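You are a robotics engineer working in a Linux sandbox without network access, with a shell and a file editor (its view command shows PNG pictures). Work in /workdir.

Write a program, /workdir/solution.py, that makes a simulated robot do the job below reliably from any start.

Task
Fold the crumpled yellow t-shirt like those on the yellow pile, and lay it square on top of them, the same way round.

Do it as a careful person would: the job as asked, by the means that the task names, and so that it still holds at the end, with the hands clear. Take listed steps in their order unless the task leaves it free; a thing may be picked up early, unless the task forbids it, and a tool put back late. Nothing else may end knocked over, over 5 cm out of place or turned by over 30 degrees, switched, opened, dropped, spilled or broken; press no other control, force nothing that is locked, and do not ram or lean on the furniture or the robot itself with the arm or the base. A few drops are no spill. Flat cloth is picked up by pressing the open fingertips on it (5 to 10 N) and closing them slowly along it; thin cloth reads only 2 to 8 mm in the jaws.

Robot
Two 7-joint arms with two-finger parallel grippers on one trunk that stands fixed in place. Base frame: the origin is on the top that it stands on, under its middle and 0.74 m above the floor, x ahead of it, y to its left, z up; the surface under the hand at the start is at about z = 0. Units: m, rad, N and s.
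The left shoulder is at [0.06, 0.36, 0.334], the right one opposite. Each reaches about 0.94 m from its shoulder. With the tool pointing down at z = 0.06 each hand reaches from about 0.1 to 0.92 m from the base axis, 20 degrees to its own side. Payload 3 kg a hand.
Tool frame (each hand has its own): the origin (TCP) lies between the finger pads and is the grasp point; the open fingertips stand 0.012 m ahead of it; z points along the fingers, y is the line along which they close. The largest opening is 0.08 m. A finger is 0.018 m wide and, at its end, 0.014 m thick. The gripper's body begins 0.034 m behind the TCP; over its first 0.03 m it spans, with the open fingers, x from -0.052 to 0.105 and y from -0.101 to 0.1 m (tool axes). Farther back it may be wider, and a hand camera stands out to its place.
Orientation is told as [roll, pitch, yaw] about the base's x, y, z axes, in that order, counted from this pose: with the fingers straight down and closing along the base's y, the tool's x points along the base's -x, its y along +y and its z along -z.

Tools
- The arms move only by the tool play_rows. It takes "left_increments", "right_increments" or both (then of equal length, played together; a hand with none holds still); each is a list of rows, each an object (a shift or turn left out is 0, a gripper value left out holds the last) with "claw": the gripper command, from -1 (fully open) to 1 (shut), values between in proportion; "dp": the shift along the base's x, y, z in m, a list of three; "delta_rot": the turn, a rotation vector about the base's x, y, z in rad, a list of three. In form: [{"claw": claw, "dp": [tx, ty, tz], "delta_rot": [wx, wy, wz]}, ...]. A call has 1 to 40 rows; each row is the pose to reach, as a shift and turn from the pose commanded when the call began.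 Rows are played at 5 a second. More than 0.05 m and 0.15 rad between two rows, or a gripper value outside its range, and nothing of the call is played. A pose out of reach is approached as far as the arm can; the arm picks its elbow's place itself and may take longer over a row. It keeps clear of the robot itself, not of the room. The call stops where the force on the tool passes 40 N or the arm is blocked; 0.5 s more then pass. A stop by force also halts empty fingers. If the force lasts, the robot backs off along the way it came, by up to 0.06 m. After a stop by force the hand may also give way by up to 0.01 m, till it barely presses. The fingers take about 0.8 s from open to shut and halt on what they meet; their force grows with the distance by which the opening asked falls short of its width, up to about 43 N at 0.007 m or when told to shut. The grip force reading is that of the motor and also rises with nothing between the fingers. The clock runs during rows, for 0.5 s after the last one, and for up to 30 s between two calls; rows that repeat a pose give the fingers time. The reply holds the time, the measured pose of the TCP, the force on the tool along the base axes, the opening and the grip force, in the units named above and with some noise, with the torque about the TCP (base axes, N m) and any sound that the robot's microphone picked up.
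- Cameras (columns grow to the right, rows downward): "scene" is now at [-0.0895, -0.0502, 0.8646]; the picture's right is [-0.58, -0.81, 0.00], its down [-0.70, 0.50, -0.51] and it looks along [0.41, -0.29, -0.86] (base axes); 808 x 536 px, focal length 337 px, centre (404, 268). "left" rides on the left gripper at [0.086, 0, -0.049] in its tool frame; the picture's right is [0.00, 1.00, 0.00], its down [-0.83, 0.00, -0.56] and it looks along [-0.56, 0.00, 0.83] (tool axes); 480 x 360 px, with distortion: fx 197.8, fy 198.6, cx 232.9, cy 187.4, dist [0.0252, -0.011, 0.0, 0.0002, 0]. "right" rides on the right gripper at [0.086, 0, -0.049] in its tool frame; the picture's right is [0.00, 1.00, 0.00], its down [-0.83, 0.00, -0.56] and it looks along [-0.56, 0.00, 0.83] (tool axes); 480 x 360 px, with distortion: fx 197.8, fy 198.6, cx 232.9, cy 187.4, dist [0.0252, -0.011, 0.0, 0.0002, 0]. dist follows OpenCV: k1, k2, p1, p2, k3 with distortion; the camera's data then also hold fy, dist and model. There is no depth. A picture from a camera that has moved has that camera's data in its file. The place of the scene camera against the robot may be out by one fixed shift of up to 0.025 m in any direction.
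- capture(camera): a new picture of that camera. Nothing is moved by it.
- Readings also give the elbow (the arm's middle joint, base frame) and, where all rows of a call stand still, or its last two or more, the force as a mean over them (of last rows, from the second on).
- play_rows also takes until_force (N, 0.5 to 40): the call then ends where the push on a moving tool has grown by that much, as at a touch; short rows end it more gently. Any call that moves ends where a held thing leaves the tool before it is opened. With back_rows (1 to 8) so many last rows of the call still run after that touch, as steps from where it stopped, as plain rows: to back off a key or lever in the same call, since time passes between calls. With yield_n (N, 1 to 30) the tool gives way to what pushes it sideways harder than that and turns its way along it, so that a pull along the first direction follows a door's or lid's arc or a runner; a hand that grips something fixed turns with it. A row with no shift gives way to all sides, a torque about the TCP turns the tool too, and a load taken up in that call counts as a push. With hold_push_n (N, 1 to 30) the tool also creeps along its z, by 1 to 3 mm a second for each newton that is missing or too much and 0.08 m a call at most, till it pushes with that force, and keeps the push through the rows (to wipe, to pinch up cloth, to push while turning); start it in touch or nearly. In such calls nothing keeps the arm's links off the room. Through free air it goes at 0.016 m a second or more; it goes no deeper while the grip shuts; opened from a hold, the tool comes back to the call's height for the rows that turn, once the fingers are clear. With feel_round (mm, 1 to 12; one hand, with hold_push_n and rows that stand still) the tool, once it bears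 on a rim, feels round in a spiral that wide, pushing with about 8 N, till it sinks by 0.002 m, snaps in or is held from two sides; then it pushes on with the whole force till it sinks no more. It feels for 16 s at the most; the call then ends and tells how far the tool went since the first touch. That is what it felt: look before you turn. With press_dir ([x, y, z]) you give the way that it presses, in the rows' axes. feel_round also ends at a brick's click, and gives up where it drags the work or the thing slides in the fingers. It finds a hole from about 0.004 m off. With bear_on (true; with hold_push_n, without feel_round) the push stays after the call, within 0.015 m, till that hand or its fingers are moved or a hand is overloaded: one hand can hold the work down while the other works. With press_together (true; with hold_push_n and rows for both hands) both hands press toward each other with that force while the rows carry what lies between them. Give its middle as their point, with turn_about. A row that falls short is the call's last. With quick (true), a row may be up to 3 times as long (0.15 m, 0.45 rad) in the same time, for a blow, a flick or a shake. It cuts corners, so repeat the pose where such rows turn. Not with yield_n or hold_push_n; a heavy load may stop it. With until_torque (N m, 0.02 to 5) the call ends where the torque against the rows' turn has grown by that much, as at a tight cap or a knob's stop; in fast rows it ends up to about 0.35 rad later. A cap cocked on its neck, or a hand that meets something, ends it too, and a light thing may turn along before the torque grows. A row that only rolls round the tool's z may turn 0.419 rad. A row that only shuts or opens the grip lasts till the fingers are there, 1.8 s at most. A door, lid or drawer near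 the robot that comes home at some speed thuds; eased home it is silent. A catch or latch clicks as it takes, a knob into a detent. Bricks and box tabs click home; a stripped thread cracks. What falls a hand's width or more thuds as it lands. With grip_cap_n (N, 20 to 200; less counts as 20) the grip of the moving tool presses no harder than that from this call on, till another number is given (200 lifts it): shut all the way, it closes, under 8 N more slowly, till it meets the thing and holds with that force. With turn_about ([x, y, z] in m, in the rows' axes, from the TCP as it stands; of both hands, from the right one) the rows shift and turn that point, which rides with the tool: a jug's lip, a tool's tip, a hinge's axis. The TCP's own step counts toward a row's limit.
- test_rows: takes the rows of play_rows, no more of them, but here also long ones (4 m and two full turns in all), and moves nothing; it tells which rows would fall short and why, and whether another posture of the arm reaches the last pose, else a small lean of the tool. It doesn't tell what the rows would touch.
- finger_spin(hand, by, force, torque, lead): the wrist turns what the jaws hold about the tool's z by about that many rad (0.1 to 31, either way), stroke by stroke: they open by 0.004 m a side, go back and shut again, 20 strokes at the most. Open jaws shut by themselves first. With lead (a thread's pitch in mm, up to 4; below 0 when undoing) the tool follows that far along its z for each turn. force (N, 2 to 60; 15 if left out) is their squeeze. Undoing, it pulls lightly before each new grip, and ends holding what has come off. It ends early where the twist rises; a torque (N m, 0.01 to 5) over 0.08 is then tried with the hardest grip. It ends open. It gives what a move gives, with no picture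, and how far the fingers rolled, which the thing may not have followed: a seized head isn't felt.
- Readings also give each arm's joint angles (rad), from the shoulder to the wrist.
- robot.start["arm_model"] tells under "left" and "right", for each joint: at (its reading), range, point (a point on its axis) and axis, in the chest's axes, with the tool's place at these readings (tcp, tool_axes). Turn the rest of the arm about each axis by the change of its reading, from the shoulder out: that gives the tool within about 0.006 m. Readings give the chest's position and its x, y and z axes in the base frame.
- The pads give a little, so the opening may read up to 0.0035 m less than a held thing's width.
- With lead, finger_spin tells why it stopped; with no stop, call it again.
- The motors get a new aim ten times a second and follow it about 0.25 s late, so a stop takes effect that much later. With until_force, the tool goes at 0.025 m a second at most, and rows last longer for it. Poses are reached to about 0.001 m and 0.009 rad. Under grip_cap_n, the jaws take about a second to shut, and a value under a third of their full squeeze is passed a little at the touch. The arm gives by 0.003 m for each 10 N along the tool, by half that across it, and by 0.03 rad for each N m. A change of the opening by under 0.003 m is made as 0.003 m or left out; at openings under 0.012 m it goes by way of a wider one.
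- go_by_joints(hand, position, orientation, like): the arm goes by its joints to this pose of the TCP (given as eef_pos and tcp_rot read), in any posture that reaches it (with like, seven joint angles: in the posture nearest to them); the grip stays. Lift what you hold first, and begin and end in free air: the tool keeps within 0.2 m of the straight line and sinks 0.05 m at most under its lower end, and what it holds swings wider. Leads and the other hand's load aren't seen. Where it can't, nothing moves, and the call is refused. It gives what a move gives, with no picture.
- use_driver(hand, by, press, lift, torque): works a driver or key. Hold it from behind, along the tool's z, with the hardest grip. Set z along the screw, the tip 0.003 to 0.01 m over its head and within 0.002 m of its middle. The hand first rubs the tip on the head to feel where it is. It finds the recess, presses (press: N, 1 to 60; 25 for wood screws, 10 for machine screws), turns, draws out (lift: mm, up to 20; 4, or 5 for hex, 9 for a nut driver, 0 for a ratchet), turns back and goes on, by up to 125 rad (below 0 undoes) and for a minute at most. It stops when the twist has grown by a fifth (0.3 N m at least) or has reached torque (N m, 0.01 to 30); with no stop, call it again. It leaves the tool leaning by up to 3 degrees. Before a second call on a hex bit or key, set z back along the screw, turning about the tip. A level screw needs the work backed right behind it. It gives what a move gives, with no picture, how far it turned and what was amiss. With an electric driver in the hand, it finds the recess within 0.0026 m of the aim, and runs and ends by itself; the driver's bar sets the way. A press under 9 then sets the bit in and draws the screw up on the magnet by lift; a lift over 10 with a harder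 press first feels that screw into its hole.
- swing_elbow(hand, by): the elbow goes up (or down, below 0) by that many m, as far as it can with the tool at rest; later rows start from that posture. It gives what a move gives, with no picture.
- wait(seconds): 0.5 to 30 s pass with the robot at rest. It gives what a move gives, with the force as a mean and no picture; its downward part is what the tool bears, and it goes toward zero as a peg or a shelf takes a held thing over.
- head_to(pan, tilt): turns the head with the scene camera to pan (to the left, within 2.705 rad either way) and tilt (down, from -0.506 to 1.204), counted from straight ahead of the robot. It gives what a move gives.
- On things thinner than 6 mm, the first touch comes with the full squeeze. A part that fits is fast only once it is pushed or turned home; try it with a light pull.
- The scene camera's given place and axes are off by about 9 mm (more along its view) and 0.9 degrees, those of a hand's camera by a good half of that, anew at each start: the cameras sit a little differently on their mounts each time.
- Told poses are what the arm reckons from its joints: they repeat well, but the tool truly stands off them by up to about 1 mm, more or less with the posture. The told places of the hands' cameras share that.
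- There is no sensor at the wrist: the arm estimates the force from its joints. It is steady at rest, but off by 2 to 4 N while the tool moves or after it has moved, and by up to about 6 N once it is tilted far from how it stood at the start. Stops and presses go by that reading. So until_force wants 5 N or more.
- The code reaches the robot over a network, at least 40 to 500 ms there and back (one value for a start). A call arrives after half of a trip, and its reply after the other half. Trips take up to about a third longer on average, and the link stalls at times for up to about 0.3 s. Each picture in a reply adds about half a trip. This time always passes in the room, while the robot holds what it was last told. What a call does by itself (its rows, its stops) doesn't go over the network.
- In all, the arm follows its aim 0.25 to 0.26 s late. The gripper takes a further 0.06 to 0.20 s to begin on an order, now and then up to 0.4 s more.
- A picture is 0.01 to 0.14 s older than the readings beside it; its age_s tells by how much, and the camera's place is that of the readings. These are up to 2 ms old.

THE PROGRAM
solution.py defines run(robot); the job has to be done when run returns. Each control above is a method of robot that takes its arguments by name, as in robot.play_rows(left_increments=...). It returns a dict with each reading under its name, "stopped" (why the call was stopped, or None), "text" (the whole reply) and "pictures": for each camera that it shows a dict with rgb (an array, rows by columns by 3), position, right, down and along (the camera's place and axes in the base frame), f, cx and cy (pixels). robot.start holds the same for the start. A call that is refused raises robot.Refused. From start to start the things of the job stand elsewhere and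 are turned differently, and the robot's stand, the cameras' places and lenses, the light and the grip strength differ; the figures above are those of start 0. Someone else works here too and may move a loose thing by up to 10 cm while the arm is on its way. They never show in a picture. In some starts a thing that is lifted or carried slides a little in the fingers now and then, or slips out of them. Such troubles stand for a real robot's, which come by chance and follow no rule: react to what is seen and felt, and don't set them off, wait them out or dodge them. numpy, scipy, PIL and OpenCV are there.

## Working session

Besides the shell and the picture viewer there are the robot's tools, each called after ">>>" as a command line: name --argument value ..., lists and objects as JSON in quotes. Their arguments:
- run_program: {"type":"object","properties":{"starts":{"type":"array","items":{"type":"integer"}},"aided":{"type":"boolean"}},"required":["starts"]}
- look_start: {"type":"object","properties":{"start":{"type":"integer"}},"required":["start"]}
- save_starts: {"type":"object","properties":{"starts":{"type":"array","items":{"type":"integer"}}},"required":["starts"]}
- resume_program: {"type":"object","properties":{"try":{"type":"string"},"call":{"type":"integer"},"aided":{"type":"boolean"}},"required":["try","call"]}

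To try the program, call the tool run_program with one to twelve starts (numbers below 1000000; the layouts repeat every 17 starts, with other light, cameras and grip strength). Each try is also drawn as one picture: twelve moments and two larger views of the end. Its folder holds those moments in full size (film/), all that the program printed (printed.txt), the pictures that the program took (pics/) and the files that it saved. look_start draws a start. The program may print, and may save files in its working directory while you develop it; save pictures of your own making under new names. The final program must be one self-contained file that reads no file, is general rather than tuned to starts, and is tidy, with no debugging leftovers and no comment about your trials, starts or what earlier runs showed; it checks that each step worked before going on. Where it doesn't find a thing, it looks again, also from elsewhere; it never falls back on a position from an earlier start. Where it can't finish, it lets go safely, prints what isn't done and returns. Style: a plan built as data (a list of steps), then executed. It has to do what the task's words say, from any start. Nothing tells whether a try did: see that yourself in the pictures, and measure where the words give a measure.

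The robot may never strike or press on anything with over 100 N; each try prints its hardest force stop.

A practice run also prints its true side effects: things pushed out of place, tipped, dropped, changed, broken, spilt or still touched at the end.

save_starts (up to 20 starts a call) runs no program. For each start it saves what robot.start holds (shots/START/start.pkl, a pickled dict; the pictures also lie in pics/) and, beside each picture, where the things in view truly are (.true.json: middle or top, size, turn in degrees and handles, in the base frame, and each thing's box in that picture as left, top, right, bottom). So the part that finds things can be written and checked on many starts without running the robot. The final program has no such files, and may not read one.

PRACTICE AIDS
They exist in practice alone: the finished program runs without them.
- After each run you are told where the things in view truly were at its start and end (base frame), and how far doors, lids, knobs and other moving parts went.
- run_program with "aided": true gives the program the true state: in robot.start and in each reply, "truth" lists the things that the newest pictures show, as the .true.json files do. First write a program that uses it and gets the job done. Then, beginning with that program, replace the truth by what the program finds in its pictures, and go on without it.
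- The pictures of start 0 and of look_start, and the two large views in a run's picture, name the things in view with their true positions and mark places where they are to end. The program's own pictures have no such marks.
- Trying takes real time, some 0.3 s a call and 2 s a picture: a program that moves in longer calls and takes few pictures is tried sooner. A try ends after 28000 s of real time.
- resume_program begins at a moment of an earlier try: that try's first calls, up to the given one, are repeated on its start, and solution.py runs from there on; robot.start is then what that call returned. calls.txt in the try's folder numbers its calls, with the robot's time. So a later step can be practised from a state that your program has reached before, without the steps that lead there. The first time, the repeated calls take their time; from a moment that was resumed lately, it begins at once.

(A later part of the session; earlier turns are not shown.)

View /workdir/pics/o.png

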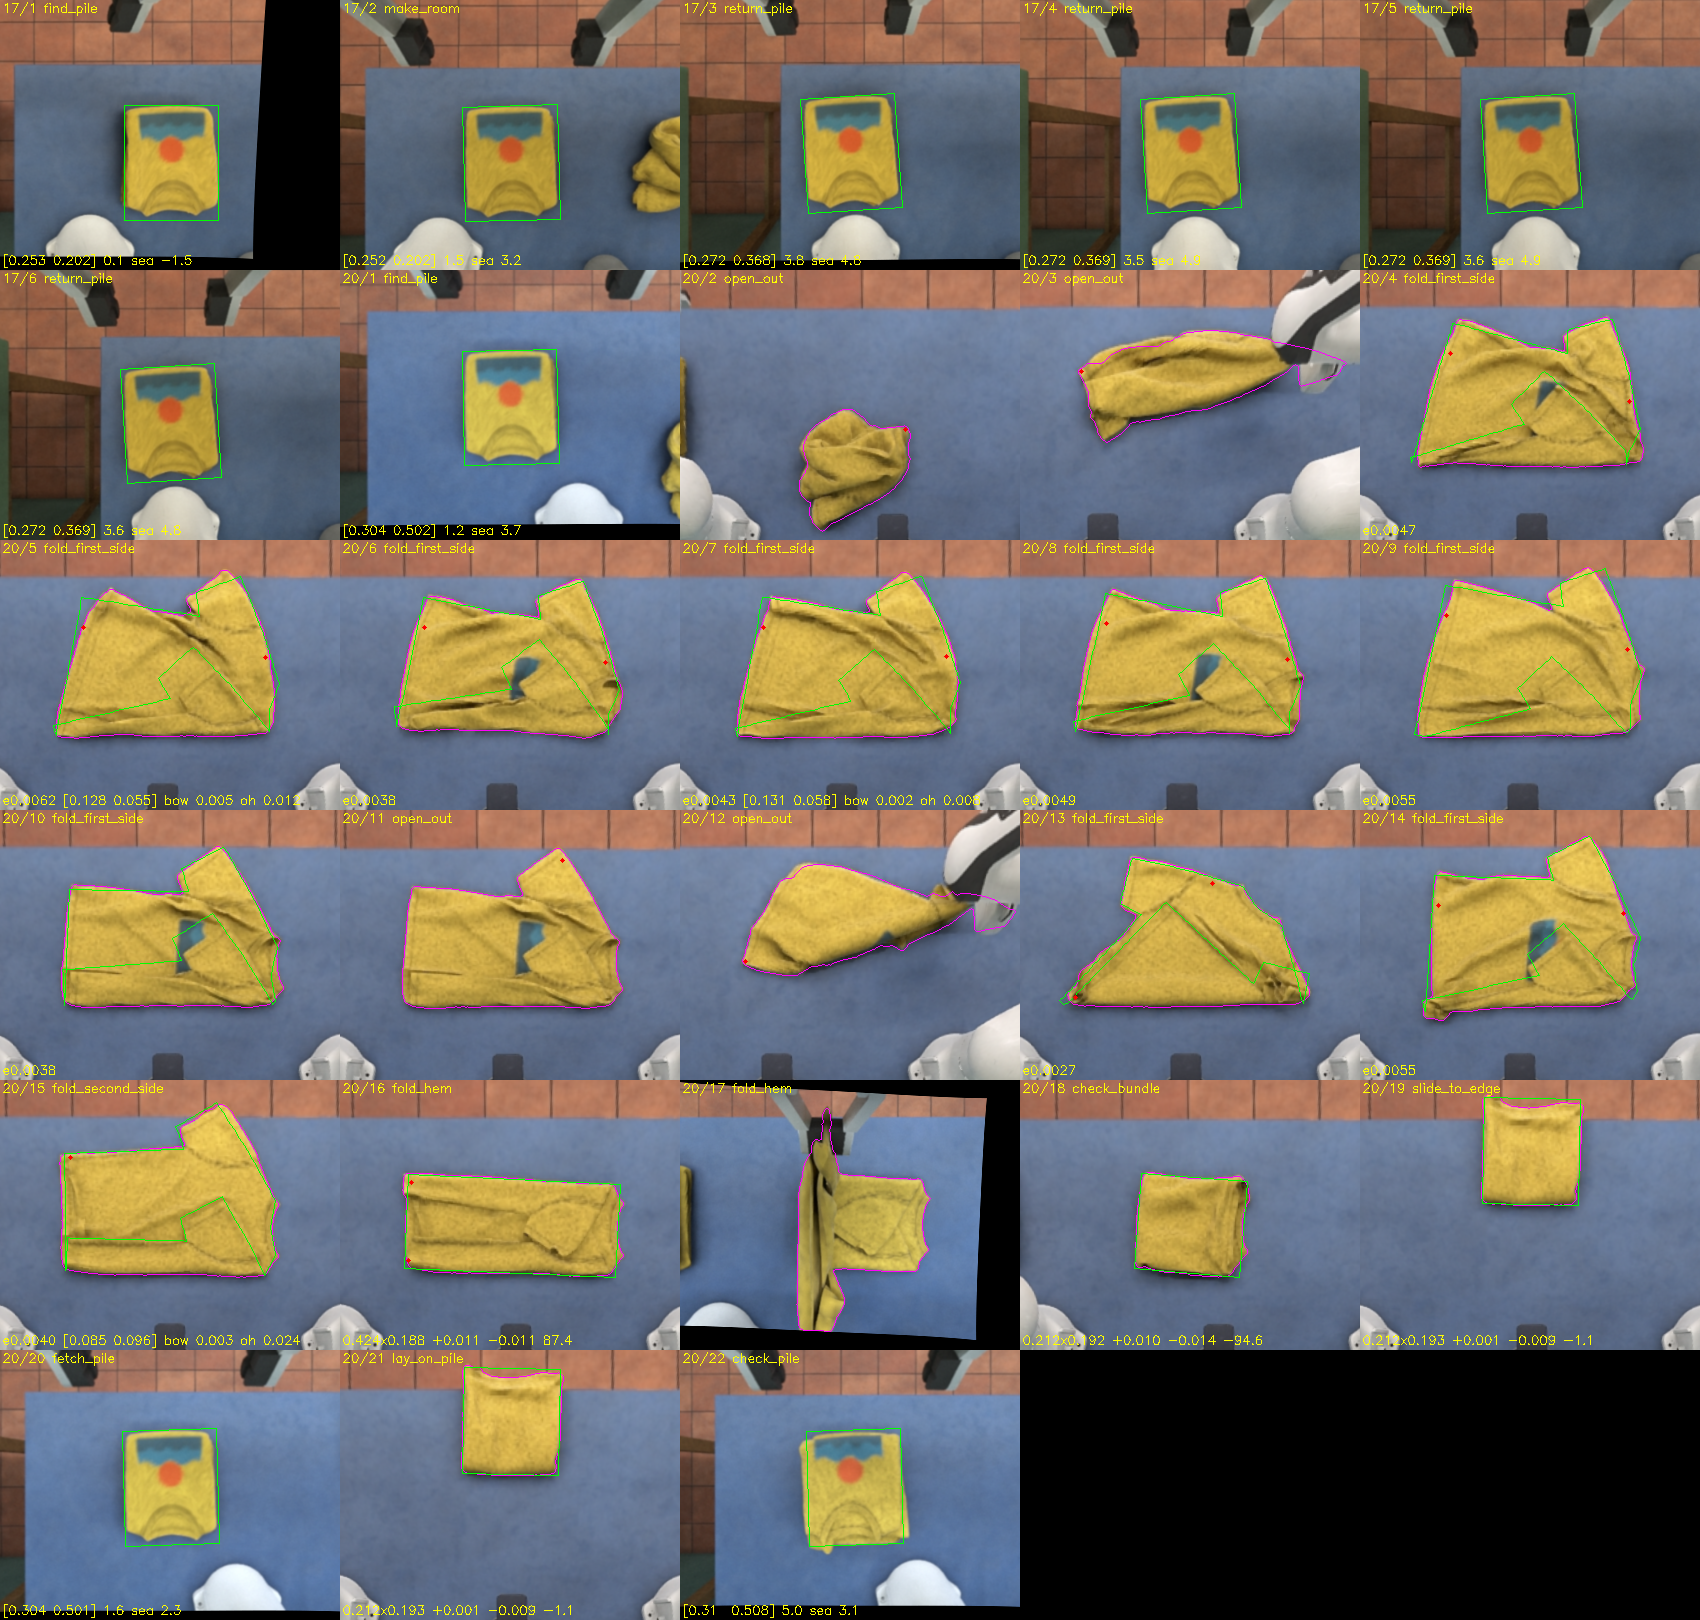

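```bash
cd /workdir && ls && wc -l src/*.py && cat src/job.py
```

```text
build.sh
old
pics
runs
shots
solution.py
src
start0
tools
  109 src/dev.py
    7 src/exp.py
  652 src/job.py
  242 src/motion.py
   84 src/shirt.py
  233 src/vision.py
 1327 total


# ---------------------------------------------------------------- what the robot sees and knows

FOLDED_LENGTH, FOLDED_WIDTH, FOLDED_HEIGHT = 0.229, 0.189, 0.021
SUN_OFFSET = 0.026              # of the printed sun from a folded shirt's middle, away from the collar
SUN_DIP = 0.008                 # of the sun below the shirt's highest part
ALL_CAMERAS = ("scene",) + HANDS

Sight = namedtuple("Sight", "cloth bare printed")


class Job:
    """What the robot has found out so far, and its ways of looking."""

    def __init__(self, robot):
        self.robot, self.arms = robot, Arms(robot)
        self.mounts = None
        self.pile = self.pile_home = self.pile_top = self.pile_print = None
        self.sight = self.drape = self.frame = None
        self.on_pile = False
        self.openings = 0

    @property
    def edge(self):
        return self.arms.table_edge

    @property
    def near(self):
        """The hand on the pile's side."""
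        return hand_at(self.pile.centre[1])

    def picture(self, camera):
        return self.robot.capture(camera=camera)["pictures"][camera]

    def view(self, camera):
        return View(camera, self.picture(camera), self.mounts[camera])

    def view_from_above(self, xy):
        hand = hand_at(xy[1])
        self.arms.to({hand: above(xy)}, speed=0.5).rest(0.4).go()
        return self.view(hand)

    def clear_hands(self):
        self.arms.to({hand: resting(hand) for hand in HANDS}, speed=0.5).go()
        for hand in HANDS:
            self.arms.unwind(hand)

    def glance(self, cameras, z):
        """The cloth, the bare ground and the print that these cameras show beside the pile."""
        cloth, bare, printed = np.zeros((3,) + MAP_SHAPE, bool)
        for camera in cameras:
            view = self.view(camera)
            colours, corners = view.map(z), self.pile.corners(0.016)
            hidden = np.vstack([corners, view.ground(view.pixels(corners, self.pile_top), z)])
            beside = ~paint(cv2.convexHull(hidden.astype(np.float32))[:, 0])
            cloth |= beside & colours.cloth & grow(colours.yellow, 0.03)
            bare |= beside & (colours.table | colours.floor & (MAP_XY[..., 0] > self.edge - 0.01))
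            printed |= beside & (colours.sun | colours.sea)
        return Sight(cloth, bare, printed)

    def look(self, cameras=("scene",), z=0.004):
        """Finds the loose shirt, taking its outline to lie at height z."""
        cloth, bare, printed = self.glance(cameras, z)
        filled = ndimage.binary_fill_holes(shrink(grow(cloth & ~bare, 0.004), 0.004))
        found = blobs(grow(shrink(filled, CELL), CELL), 0.004)
        require(found, "the shirt isn't in view")
        self.sight = Sight(found[0], bare & ~found[0], printed & shrink(found[0], 0.006))
        return self.sight

    def confirm_unmoved(self):
        cloth, bare, _ = self.glance(("scene",), 0.004)
        changed = cloth & grow(self.sight.cloth, 0.1) & self.sight.bare | bare & self.sight.cloth
        require(area_of(shrink(changed, 0.008)) < 0.0003, "the shirt has been moved")

    def measure(self, toward, z):
        """Finds the rectangle of the partly folded shirt, and how far its outline strays out of it and into it."""
        cloth = self.look(z=z).cloth
        lying = cloth & (MAP_XY[..., 0] < self.edge)
        frame = fit_frame(lying, toward)
        strays = frame.outside(outline_of(lying))
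        if area_of(cloth & ~lying) > 0.001 and self.frame.length:
            frame = frame._replace(centre=frame.point((self.frame.length - frame.length) / 2), length=self.frame.length)
        self.frame = frame
        return frame, strays.max(), -strays.min()

    def measure_drape(self, ends):
        cloth, bare, _ = self.look()
        on_table = MAP_XY[..., 0] < self.edge - 0.006
        drape, error = fit_drape(cloth & (on_table | grow(cloth & on_table, 0.02)), bare & on_table, ends)
        self.drape = drape if error < 0.012 else None


def above(xy):
    """The pose from which a hand's camera looks straight down on a place."""
    return Pose(xy + 0.10 * OUTWARD, 0.30, 0.0, -0.55 * OUTWARD)


def resting(hand):
    return Pose((0.40, 0.30 * SIDE[hand]), 0.26, INWARD_YAW[hand])


def survey(job):
    arms = job.arms
    job.robot.head_to(pan=0.0, tilt=1.1)
    arms.to({"left": above(np.array([0.34, 0.42])), "right": above(np.array([0.34, -0.22]))}, speed=0.5,
            opening=dict.fromkeys(HANDS, 0.08)).rest(0.4).go()
    shots = [(hand, job.picture(hand)) for hand in HANDS]
    arms.to({hand: resting(hand) for hand in HANDS}, speed=0.5).rest(0.4).go()
    shots += [(camera, job.picture(camera)) for camera in ALL_CAMERAS]
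    job.mounts, agreeing = calibrate(shots)
    require(agreeing >= 10, "the cameras don't agree on the table")
    tables = blobs(shrink(View(*shots[2], job.mounts["scene"]).map(0.0).table, 0.004), 0.05)
    require(tables, "the table isn't in view")
    ahead = np.abs(MAP_XY[0, :, 1]) < 0.15
    arms.table_edge = float(np.median(np.where(tables[0], MAP_XY[..., 0], 0.0).max(0)[ahead])) + 0.004


# ---------------------------------------------------------------- the pile

WORK_ROOM = 0.34                # the folding needs the pile's middle at least this far aside
TWO_HAND_REACH = 0.53           # both hands reach over a pile whose middle is up to this far aside
LEAST_PILE_X = 0.29             # nearer to the robot, the hands can't lay the collar down


def folded_shirt(view, top):
    """The frame of a flat, folded shirt with its print up, and the print's own direction."""
    colours = view.map(top - SUN_DIP)
    for sun, to_sea in colours.prints():
        frame = Frame(sun - SUN_OFFSET * to_sea, to_sea, FOLDED_LENGTH, FOLDED_WIDTH)
        if colours.cloth[paint(frame.corners(-0.025))].mean() > 0.93:
            cloth = blobs(ndimage.binary_fill_holes(colours.cloth & paint(frame.corners(0.04))), 0.0)[0]
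            axis = fit_frame(cloth, to_sea).axis
            return frame._replace(centre=sun - SUN_OFFSET * axis, axis=axis), to_sea
    return None, None


def search_folded_shirt(job, top, places):
    for place in places:
        view = job.view_from_above(place)
        frame, to_sea = folded_shirt(view, top)
        if frame:
            return view, frame, to_sea
        job.clear_hands()
    raise Setback("no folded shirt is in view")


def round_pile(job):
    return [job.pile.centre + shift for shift in ((0.0, 0.0), (0.03, 0.1), (0.03, -0.1))]


def find_pile(job):
    """Finds the pile, and its height from where two views show its print."""
    places = [np.array([0.32, y]) for y in (0.45, 0.2, 0.7, -0.45, -0.2, -0.7)]
    first, rough, _ = search_folded_shirt(job, 2 * FOLDED_HEIGHT, places)
    aside = math.copysign(0.1, first.place[1] - rough.centre[1]) if abs(first.place[1] - rough.centre[1]) < 0.12 else 0.0
    second = job.view_from_above(rough.centre - [0.0, aside])
    frames = {count * FOLDED_HEIGHT: [folded_shirt(view, count * FOLDED_HEIGHT)[0] for view in (first, second)]
              for count in range(1, 5)}
    apart = {top: np.linalg.norm(pair[0].centre - pair[1].centre) for top, pair in frames.items() if all(pair)}
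    require(apart and min(apart.values()) < 0.008, "the pile's height can't be told")
    job.pile_top = min(apart, key=apart.get)
    job.pile = frames[job.pile_top][1]
    job.pile_home = None


def locate_pile(job):
    top = job.pile_top + (LAID_HEIGHT if job.on_pile else 0.0)
    _, frame, to_sea = search_folded_shirt(job, top, round_pile(job))
    job.pile = frame
    if not job.on_pile:
        job.pile_print = to_sea


def push_pile(job, goal, tolerance=0.025):
    """Slides the pile along the table with a fingertip on its side, looking at it again after each push."""
    arms = job.arms
    for _ in range(4):
        shift = goal - job.pile.centre
        if abs(shift[1]) < tolerance:
            return
        job.pile_home = job.pile.centre if job.pile_home is None else job.pile_home
        way = np.array([0.0, np.sign(shift[1])])
        shift[0] = np.clip(shift[0], -0.5 * abs(shift[1]), 0.5 * abs(shift[1]))
        touch = job.pile.centre - shift / abs(shift[1]) * FOLDED_WIDTH / 2 - 0.01 * way
        hand = OTHER[job.near] if way[1] * SIDE[job.near] > 0 and abs(touch[1] + shift[1]) < 0.32 else job.near
        start = Pose(touch, 0.0175, -way[1] * math.pi / 2, 0.5 * way)
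        arms.to({hand: start.shifted(-0.045 * way, 0.14), OTHER[hand]: resting(OTHER[hand]).shifted((0.0, 0.2 * SIDE[OTHER[hand]]))},
                speed=0.5, opening={hand: 0.0})
        arms.to({hand: start.shifted(-0.04 * way)}, speed=0.15).to({hand: start.shifted(-0.016 * way)}, speed=0.06).go()
        for _ in range(4):
            if not arms.to({hand: start.shifted(shift)}, speed=0.025).play():
                break
        job.pile = job.pile._replace(centre=job.pile.centre + arms.goal[hand].xy - touch)
        arms.by([hand], -0.03 * way, 0.01, speed=0.15).by([hand], z=0.13, opening={hand: 0.08})
        if hand != job.near:
            job.clear_hands()
        locate_pile(job)
    raise Setback("the pile doesn't go where it is pushed")


def make_room(job):
    x, y = job.pile.centre
    if abs(y) < WORK_ROOM or x < LEAST_PILE_X:
        locate_pile(job)
        forward = max(0.0, LEAST_PILE_X + 0.025 - x)
        push_pile(job, np.array([x + forward, math.copysign(max(WORK_ROOM + 0.03, abs(y) + 2 * forward), y)]))
    job.clear_hands()


def fetch_pile(job):
    locate_pile(job)
    x, y = job.pile.centre
    if abs(y) > TWO_HAND_REACH:
        push_pile(job, np.array([x, math.copysign(TWO_HAND_REACH - 0.03, y)]))
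    job.clear_hands()


def return_pile(job):
    if job.pile_home is not None:
        locate_pile(job)
        push_pile(job, job.pile_home, 0.012)


# ---------------------------------------------------------------- opening the shirt out

def pinch_pose(hand, xy, closing, near_yaw):
    """A pose over a point, with both fingertips equally high and closing along a direction."""
    aside = across(closing) * np.sign(across(closing) @ (SHOULDER[hand][:2] - xy))
    leans = np.outer(np.arange(0.0, 0.66, 0.01), aside)
    return Pose(xy, 0.10, wrap(heading(closing) - math.pi / 2, near_yaw, math.pi), leans[easiest(hand, np.append(xy, 0.02), leans)])


def pinch(job, poses, gap=0.04, tips_z=0.0005, confirm=True):
    """Presses the open fingertips on the cloth under these poses and shuts them along it."""
    arms = job.arms
    arms.to(poses, speed=0.6, opening=dict.fromkeys(poses, gap))
    if confirm:
        arms.go()
        job.confirm_unmoved()
    low = {hand: with_tips_at(hand, pose, tips_z, gap) for hand, pose in poses.items()}
    arms.to({hand: pose.shifted((0.0, 0.0), 0.025) for hand, pose in low.items()}).rest(0.2)
    arms.to(low, speed=0.045).rest(0.2).play()
    require(arms.shut(list(poses), gap), "the fingers missed the cloth")


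def pinch_tip(job, hand, tip, inset, **how):
    axis = tip_axis(job.sight.cloth, tip)
    pinch(job, {hand: pinch_pose(hand, tip - inset * axis, axis, 0.7 * INWARD_YAW[hand])}, **how)


def free_tips(job):
    """The shirt's outline and its bluntness where a hand can get at it."""
    outline, blunt = tips_of(job.sight.cloth & (MAP_XY[..., 0] < job.edge - 0.015))
    free = (outline[:, 0] > 0.13) & (job.pile.outside(outline) > 0.04)
    require(free.any(), "no corner of the shirt is within reach")
    return outline[free], blunt[free]


def take_off_pile(job):
    """Lifts the shirt off the pile and puts it down in front of the robot."""
    arms, hand = job.arms, job.near
    over = pinch_pose(hand, job.pile.point(0.04), job.pile.axis, INWARD_YAW[hand]).at(job.pile_top + 0.1)
    arms.to({hand: over}, speed=0.5, opening={hand: 0.05}).to({hand: over.at(job.pile_top + 0.045)}, speed=0.2).rest(0.4).go()
    arms.to({hand: over.at(job.pile_top + 0.014)}, speed=0.05).play(until_force=6)
    arms.shut([hand], 0.05)
    job.on_pile = False
    put_down(job)


def find_shirt(job):
    for aside in (0.0, 0.25, -0.25):
        try:
            return job.look(ALL_CAMERAS if aside or not job.drape else ("scene",), 0.01)
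        except Setback:
            job.arms.to({hand: resting(hand).shifted((0.0, 0.3 * SIDE[hand] if aside else 0.15 * SIDE[hand])) for hand in HANDS}, speed=0.5).go()
    return job.look(ALL_CAMERAS, 0.01)


def open_out(job):
    """Draws the shirt out by a corner, takes the corner farthest from it too, and drapes the shirt between them."""
    arms, near, far = job.arms, job.near, OTHER[job.near]
    if job.on_pile:
        take_off_pile(job)
    find_shirt(job)
    outline, blunt = free_tips(job)
    job.openings += 1
    if job.drape:
        tip, inset = outline[(outline[:, 0] - 0.3 * blunt).argmax()], 0.01
    else:
        tip, inset = outline[(blunt - 0.03 * (job.openings - 1) * np.cos(job.openings * 2.4 + np.arctan2(*(outline - outline.mean(0)).T))).argmin()], 0.005
    job.drape = job.frame = None
    arms.to({near: resting(near).shifted((0.02, 0.15 * SIDE[near]))}, speed=0.6)
    pinch_tip(job, far, tip, inset, gap=0.05, tips_z=0.002)
    y, yaw = 0.155 * SIDE[near], INWARD_YAW[far]
    arms.to({far: arms.goal[far].at(0.15)}, speed=0.5).to({far: Pose((0.33, y), 0.56, yaw)}, speed=0.5).rest(0.4)
    arms.to({far: Pose((0.33, y), 0.47, yaw)}, speed=0.3)
    arms.to({far: Pose((job.edge - 0.125, y - 0.52 * SIDE[near]), 0.07, yaw), near: resting(near)}, speed=0.35).go([far])
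    arms.unwind(near)
    job.look(("scene", near))
    outline, blunt = free_tips(job)
    tip = outline[(np.linalg.norm(outline - arms.aim[far].xy, axis=1) - 0.15 * blunt).argmax()]
    pinch_tip(job, near, tip, 0.004, confirm=False)
    spread(job, np.linalg.norm(arms.aim[near].position - arms.aim[far].position))


def spread(job, span):
    """Hangs the shirt between the hands and draws it in over the table's edge, so that it lies doubled and flat."""
    arms = job.arms

    def apart(inside, z, lean=0.0):
        return {hand: Pose((job.edge - inside, SIDE[hand] * span / 2), z, INWARD_YAW[hand], (0.0, SIDE[hand] * lean)) for hand in HANDS}

    arms.to({hand: arms.goal[hand].at(0.10) for hand in HANDS}, speed=0.4).to(apart(0.08, 0.38), speed=0.4).rest(0.6).go(HANDS)
    arms.to(apart(-0.08, 0.33), speed=0.3).to(apart(-0.08, 0.05), speed=0.3).rest(0.4)
    arms.to(apart(0.13, 0.035), speed=0.15).to(apart(CREASE_DEPTH, 0.022, 0.3), speed=0.12).rest(0.2).go(HANDS)
    ends = [arms.aim[hand].xy for hand in HANDS]
    arms.rest(0.2, dict.fromkeys(HANDS, 0.04)).to({hand: arms.goal[hand].at(0.10) for hand in HANDS})
    job.clear_hands()
    job.measure_drape(ends)


def put_down(job):
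    """Lets go, first bringing cloth that is held off the table back over it."""
    arms = job.arms
    arms.forget()
    holding = [hand for hand in HANDS if arms.holds(hand)]
< truncated lines 345-393 >
    ends = np.array([start + along * (down - start[0]) / along[0] for down in (HEM_GRIP, SHOULDER_GRIP)])
    out = drape.table_axes[1]
    crease = [edge_near(job.sight.cloth, xy, -out) @ out for xy in np.linspace(*drape.on_table(ends), 9)[1:-1]]
    return ends[:, 1] * np.sign(start[1]), float(np.ptp(crease))


def first_fold_is_good(job):
    if not job.drape or area_of(job.sight.printed) > 0.0003 or abs(job.drape.cut_axes[0, 0]) < 0.98:
        return False
    offsets, bow = first_fold(job)
    overhang = outline_of(job.sight.cloth)[:, 0].max() - job.edge
    return np.abs(offsets - FOLD_LINE).max() < 0.016 and bow < 0.012 and overhang > 0.012


def fold_first_side(job):
    """Drapes the shirt by the ends of a side fold's line, turning it over each time, till it lies true and face down."""
    for _ in range(6):
        require(job.drape, "the shirt doesn't lie flat")
        xy = fold_line_grips(job)
        along = unit(xy[0] - xy[1])
        slack = 0.014 if abs(job.drape.cut_axes[0, 0]) > 0.99 else 0.028
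        pinch(job, {hand: pinch_pose(hand, point, across(along), INWARD_YAW[hand] + heading(along) - math.pi / 2)
                    for hand, point in zip(HANDS, xy)})
        spread(job, np.linalg.norm(xy[0] - xy[1]) + slack)
        if first_fold_is_good(job):
            return
    raise Setback("the first fold doesn't come out straight")


def fold_second_side(job):
    """Turns the far side over by its hem corner and its sleeve, which juts over the table's edge."""
    arms, cloth, drape = job.arms, job.sight.cloth, job.drape
    out, side = drape.table_axes[1], -np.sign(drape.values[4])
    corner, armpit = drape.on_table(np.array([[0.40, side * 0.132], [0.13, side * 0.132]]))
    to_hem = np.array([0.0, np.sign(corner[1] - armpit[1])])
    hem_hand = hand_at(to_hem[1])
    sleeve_hand = OTHER[hem_hand]
    hem = edge_near(cloth, edge_near(cloth, corner + 0.02 * to_hem, to_hem) + 0.02 * (out - to_hem), out)
    outline = outline_of(cloth)
    sleeve = np.array([outline[:, 0].max(), outline[outline[:, 0] > outline[:, 0].max() - 0.008, 1].mean()])
    radii = {hand: (point - edge_near(cloth, np.array([drape.values[0], y]), -out)) @ out - FOLDED_WIDTH
             for hand, point, y in ((hem_hand, hem, hem[1]), (sleeve_hand, sleeve, armpit[1]))}
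    clip = Pose((job.edge + 0.017, sleeve[1]), 0.007, INWARD_YAW[sleeve_hand], -1.0 * OUTWARD)
    arms.to({sleeve_hand: clip.shifted(0.033 * OUTWARD, 0.113)}, speed=0.5, opening={sleeve_hand: 0.05})
    arms.to({sleeve_hand: clip.shifted(0.028 * OUTWARD, 0.005)}).rest(0.2).to({sleeve_hand: clip}, speed=0.1).rest(0.2).go()
    require(arms.shut([sleeve_hand], 0.0), "the fingers missed the sleeve")
    pinch(job, {hem_hand: pinch_pose(hem_hand, hem - 0.006 * out, out, 0.7 * INWARD_YAW[hem_hand])})
    start = dict(arms.goal)
    for share in np.linspace(0.0, 1.0, 9)[1:]:
        poses = {}
        for hand, point, short in ((hem_hand, hem, 0.008), (sleeve_hand, sleeve, 0.02)):
            hinge = point - radii[hand] * out
            radius = (1 - share) * ((start[hand].xy - hinge) @ out) + share * (radii[hand] - short)
            z = (1 - share) * start[hand].z + share * 0.026 + 0.85 * radius * math.sin(math.pi * share)
            lean = max(0.0, 1 - 2 * share) * start[hand].lean + max(0.0, 2 * share - 1) * 0.3 * out
            poses[hand] = Pose(hinge + radius * math.cos(math.pi * share) * out, z, start[hand].yaw, lean)
        arms.to(poses, speed=0.12)
    job.drape, job.frame = None, Frame(None, to_hem, None, None)
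    arms.rest(0.2).go()
    arms.rest(0.2, dict.fromkeys(HANDS, 0.03))
    arms.to({hand: Pose(pose.xy - 0.02 * out, 0.10, pose.yaw) for hand, pose in arms.goal.items()}, speed=0.2)
    job.clear_hands()


def check_folded(job, length, z):
    require(job.frame, "the shirt has come unfolded")
    frame, jutting, missing = job.measure(job.frame.axis, z)
    require(abs(frame.length - length) < 0.022 and abs(frame.width - FOLDED_WIDTH) < 0.018, "the folded shirt is the wrong size")
    require(jutting < 0.014 and missing < 0.035, "the folded shirt isn't square")


def check_strip(job):
    check_folded(job, 0.415, 0.007)


def check_bundle(job):
    check_folded(job, FOLDED_LENGTH - 0.008, 0.012)


def drag(job, moves):
    """Slides the folded shirt over the table under open fingertips; moves holds each hand's first and last pose."""
    arms = job.arms
    arms.to({hand: first.at(0.09) for hand, (first, _) in moves.items()}, speed=0.5, opening=dict.fromkeys(moves, 0.08))
    arms.to({hand: first.at(0.035) for hand, (first, _) in moves.items()}, speed=0.2).rest(0.4).go()
    job.confirm_unmoved()
    arms.to({hand: first.at(0.008) for hand, (first, _) in moves.items()}, speed=0.05).play(until_force=5)
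    turn = max(abs(last.yaw - first.yaw) for first, last in moves.values())
    arms.to({hand: last.at(arms.goal[hand].z) for hand, (_, last) in moves.items()}, speed=0.1, rows=math.ceil(turn / 0.09) + 1)
    arms.rest(0.2).to({hand: last.at(0.12) for hand, (_, last) in moves.items()}, speed=0.3)
    job.clear_hands()


def shift_strip(job):
    """Slides the strip outward where it lies too near the robot for a hand to pass along it."""
    strip = job.frame
    shift = (0.29 - strip.centre[0]) * OUTWARD
    if shift[0] > 0.02:
        places = {hand: strip.centre + [0.0, 0.125 * SIDE[hand]] for hand in HANDS}
        drag(job, {hand: (Pose(xy, 0.0, 0.0), Pose(xy + shift, 0.0, 0.0)) for hand, xy in places.items()})
        check_strip(job)


def end_of(job):
    """The middle of the folded shirt's forward end, and half its width there."""
    frame, cloth, aside = job.frame, job.sight.cloth, across(job.frame.axis)
    sides = [edge_near(cloth, frame.point(frame.length / 2 - 0.03, way * 0.09), way * aside) for way in (1, -1)]
    middle, half = (sides[0] + sides[1]) / 2, (sides[0] - sides[1]) @ aside / 2
    corners = [edge_near(cloth, middle + way * (half - 0.02) * aside + 0.02 * frame.axis, frame.axis) for way in (1, -1)]
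    return middle + frame.axis * ((np.mean(corners, axis=0) - middle) @ frame.axis), half


def fold_hem(job):
    """Takes the strip by both corners of the hem and lays them on its shoulders."""
    arms, to_hem = job.arms, job.frame.axis
    hem, half = end_of(job)
    out = across(to_hem) * np.sign(across(to_hem)[0])
    outer = hand_at(to_hem[1])

    def in_line(middle, z, half, lean=0.0):
        return {outer: Pose(middle + half * out, z, heading(out), lean * to_hem - 0.6 * out),
                OTHER[outer]: Pose(middle - half * out, z, heading(out), lean * to_hem)}

    hem, over = hem - 0.008 * to_hem, in_line(hem - 0.008 * to_hem, 0.12, half - 0.016)
    arms.to({outer: over[outer].shifted(0.05 * out + 0.04 * to_hem, 0.02)}, speed=0.5)
    pinch(job, over, tips_z=0.002)
    half, height, top = half - 0.013, job.frame.length / 2 - 0.025, hem - 0.06 * to_hem
    arms.to(in_line(hem + 0.03 * to_hem, 0.12, half), speed=0.15).to(in_line(hem + 0.045 * to_hem, height + 0.025, half), speed=0.15)
    arms.to(in_line(top, height, half), speed=0.15).rest(0.4).go(HANDS)
    cloth = job.look((outer,), 0.005).cloth
    shoulders = [edge_near(cloth, top - 0.21 * to_hem + way * 0.05 * out, -to_hem, 0.09) for way in (1, -1)]
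    reach = (top - np.mean(shoulders, axis=0)) @ to_hem - 0.04
    for angle in np.linspace(0.0, math.pi / 2, 6)[1:]:
        arms.to(in_line(top - reach * math.sin(angle) * to_hem, 0.04 + (height - 0.04) * math.cos(angle), half,
                        0.45 * math.sin(angle)), speed=0.12)
    arms.rest(0.2).go()
    job.frame = Frame(None, -to_hem, None, None)
    arms.rest(0.4, dict.fromkeys(HANDS, 0.03)).by(HANDS, -0.035 * to_hem, 0.005, speed=0.1).by(HANDS, z=0.075, speed=0.3)
    arms.to({outer: Pose((0.45, 0.12 * SIDE[outer]), 0.2, -0.5 * SIDE[outer])}, speed=0.4)
    job.clear_hands()


# ---------------------------------------------------------------- laying it on the pile

def slide_to_edge(job):
    """Turns and slides the folded shirt till its open end juts straight over the table's edge."""
    for _ in range(4):
        bundle = job.frame
        turn, goal = heading(bundle.axis), np.array([job.edge + OVERHANG - bundle.length / 2, 0.0])
        if abs(turn) < 0.05 and abs(goal[0] - bundle.centre[0]) < 0.008 and abs(bundle.centre[1]) < 0.03:
            return
        hand = "left" if turn < 0 else "right"
        job.frame = bundle._replace(axis=OUTWARD)
        drag(job, {hand: (Pose(bundle.centre, 0.0, turn), Pose(goal, 0.0, 0.0))})
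        check_bundle(job)
    raise Setback("the folded shirt doesn't slide into place")


def abreast(middle, axis, z, half, pitch=0.0):
    """Both hands side by side and closing along axis, their wrists leaning apart as far as each arm needs."""
    poses = {}
    for hand in HANDS:
        position = np.append(middle + SIDE[hand] * half * across(axis), z)
        choices = [Pose.of(position, Rotation.from_rotvec([0.0, 0.0, heading(axis)])
                           * Rotation.from_euler("zxy", [INWARD_YAW[hand], -SIDE[hand] * splay, pitch]), INWARD_YAW[hand])
                   for splay in np.arange(0.3, 0.95, 0.02)]
        poses[hand] = choices[easiest(hand, position, np.array([pose.lean for pose in choices]))]
    return poses


def lay_on_pile(job):
    """Takes the open end by both corners, hangs the fold on the pile's far edge and lays the rest down toward the robot."""
    arms, pile, top = job.arms, job.pile, job.pile_top
    check_bundle(job)
    bundle = job.frame
    end, half = bundle.point(bundle.length / 2), bundle.width / 2 - 0.018
    grip = end - bundle.axis * (end[0] - job.edge - 0.016 - half * abs(bundle.axis[1])) / bundle.axis[0]
    require(0.012 < (end - grip) @ bundle.axis < 0.045, "the folded shirt doesn't jut over the edge as it should")
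    hang = (grip - bundle.point(-bundle.length / 2)) @ bundle.axis
    arms.to(abreast(grip + 0.02 * OUTWARD, bundle.axis, 0.14, half + 0.04, 1.0), speed=0.5, opening=dict.fromkeys(HANDS, 0.07))
    arms.to(abreast(grip + 0.045 * OUTWARD, bundle.axis, 0.025, half, 1.0)).rest(0.2)
    arms.to(abreast(grip, bundle.axis, 0.011, half, 1.0), speed=0.1).rest(0.2).go()
    require(arms.shut(HANDS, 0.07), "the fingers missed the folded shirt")
    half, height = half + 0.002, top + hang + 0.035
    start, finish = pile.point(FOLDED_LENGTH / 2 + 0.012), pile.point(-0.04)
    arms.to(abreast(grip - 0.02 * OUTWARD, bundle.axis, 0.08, half, 0.9), speed=0.15)
    arms.to(abreast(grip - 0.08 * OUTWARD, bundle.axis, height, half, 0.2), speed=0.15).rest(0.2)
    arms.to(abreast(np.array([0.46, 0.4 * start[1]]), pile.axis, height, half), speed=0.2)
    arms.to(abreast(start + 0.005 * pile.axis, pile.axis, height, half), speed=0.2).rest(1.0).go(HANDS)
    for share in np.linspace(0.0, 1.0, 5):
        arms.to(abreast(start + share * (finish - start), pile.axis, top + (1 - share) * (hang + 0.008) + share * 0.06, half), speed=0.1)
    arms.rest(0.2).play()
    require(all(arms.holds(hand) and arms.goal[hand].z < top + 0.085 for hand in HANDS), "the shirt couldn't be laid down")
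    job.on_pile, job.frame = True, None
    arms.rest(1.0, dict.fromkeys(HANDS, 0.07))
    arms.to({hand: pose.shifted((0.0, 0.05 * SIDE[hand]), 0.03) for hand, pose in arms.goal.items()}, speed=0.15).play()
    arms.by(HANDS, 0.05 * OUTWARD, 0.08, speed=0.3).to({OTHER[job.near]: resting(OTHER[job.near])}, speed=0.5).go()


def smooth_collar(job):
    """Strokes the collar end flat with the open fingertips."""
    arms, hand, pile = job.arms, job.near, job.pile
    for aside in (0.025, -0.025):
        stroke = Pose(pile.point(-0.015, aside), job.pile_top + 0.036, heading(pile.axis), -0.8 * pile.axis)
        arms.to({hand: stroke.shifted(0.015 * pile.axis, 0.045)}, speed=0.4, opening={hand: 0.08}).to({hand: stroke}, speed=0.15).go()
        arms.by([hand], -0.1 * pile.axis, speed=0.08).play()
        arms.by([hand], z=0.045, speed=0.15)


def check_pile(job):
    pile = job.pile
    view, laid, to_sea = search_folded_shirt(job, job.pile_top + LAID_HEIGHT, round_pile(job))
    cloth = blobs(view.map(job.pile_top).cloth & paint(pile.corners(0.1)), 0.0)[0]
    offset = np.abs([(laid.centre - pile.centre) @ way for way in (pile.axis, across(pile.axis))])
    turn = abs(wrap(heading(to_sea) - heading(job.pile_print)))
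    jutting = pile.outside(outline_of(cloth)).max()
    require(offset.max() < 0.025 and turn < 0.16 and jutting < 0.028, "the shirt doesn't lie square on the pile")


def retire(job):
    job.clear_hands()


# ---------------------------------------------------------------- the plan

# After a setback the plan goes on from one of the step's fallbacks, taking them in turn.
Step = namedtuple("Step", "name action fallbacks")

PLAN = [
    Step("survey the table", survey, [survey]),
    Step("find the pile", find_pile, [find_pile, survey]),
    Step("make room beside the pile", make_room, [make_room]),
    Step("open the shirt out", open_out, [open_out]),
    Step("fold in the first side", fold_first_side, [open_out]),
    Step("fold in the second side", fold_second_side, [open_out]),
    Step("check the side folds", check_strip, [open_out]),
    Step("give the hands room along the strip", shift_strip, [check_strip, open_out]),
    Step("fold the hem up to the shoulders", fold_hem, [check_strip, open_out]),
    Step("check the folded shirt", check_bundle, [open_out]),
    Step("slide it to the table's edge", slide_to_edge, [check_bundle, open_out]),
    Step("bring the pile within reach of both hands", fetch_pile, [fetch_pile]),
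    Step("lay the shirt on the pile", lay_on_pile, [check_bundle, open_out]),
    Step("smooth the collar", smooth_collar, [smooth_collar, check_pile]),
    Step("check the pile", check_pile, [open_out]),
]
WIND_UP = [
    Step("put the pile back in its place", return_pile, [return_pile]),
    Step("clear the hands", retire, [retire]),
]


def execute(job, plan, patience):
    """Runs a plan, bearing with that many setbacks; returns the names of the steps that aren't done."""
    actions, setbacks, index = [step.action for step in plan], Counter(), 0
    troubles = (Setback, job.robot.Refused)
    while index < len(plan):
        step = plan[index]
        try:
            step.action(job)
            index += 1
        except troubles as trouble:
            print("Couldn't %s: %s" % (step.name, trouble))
            try:
                put_down(job)
            except troubles as trouble:
                print("Couldn't clear the hands: %s" % trouble)
            if sum(setbacks.values()) >= patience:
                break
            index = actions.index(step.fallbacks[setbacks[step.name] % len(step.fallbacks)])
            setbacks[step.name] += 1
    return [step.name for step in plan[index:]]


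def run(robot):
    job = Job(robot)
    undone = execute(job, PLAN, patience=14) + execute(job, WIND_UP, patience=3)
    print("Not done: " + "; ".join(undone) if undone else "The shirt lies folded on the pile.")
```

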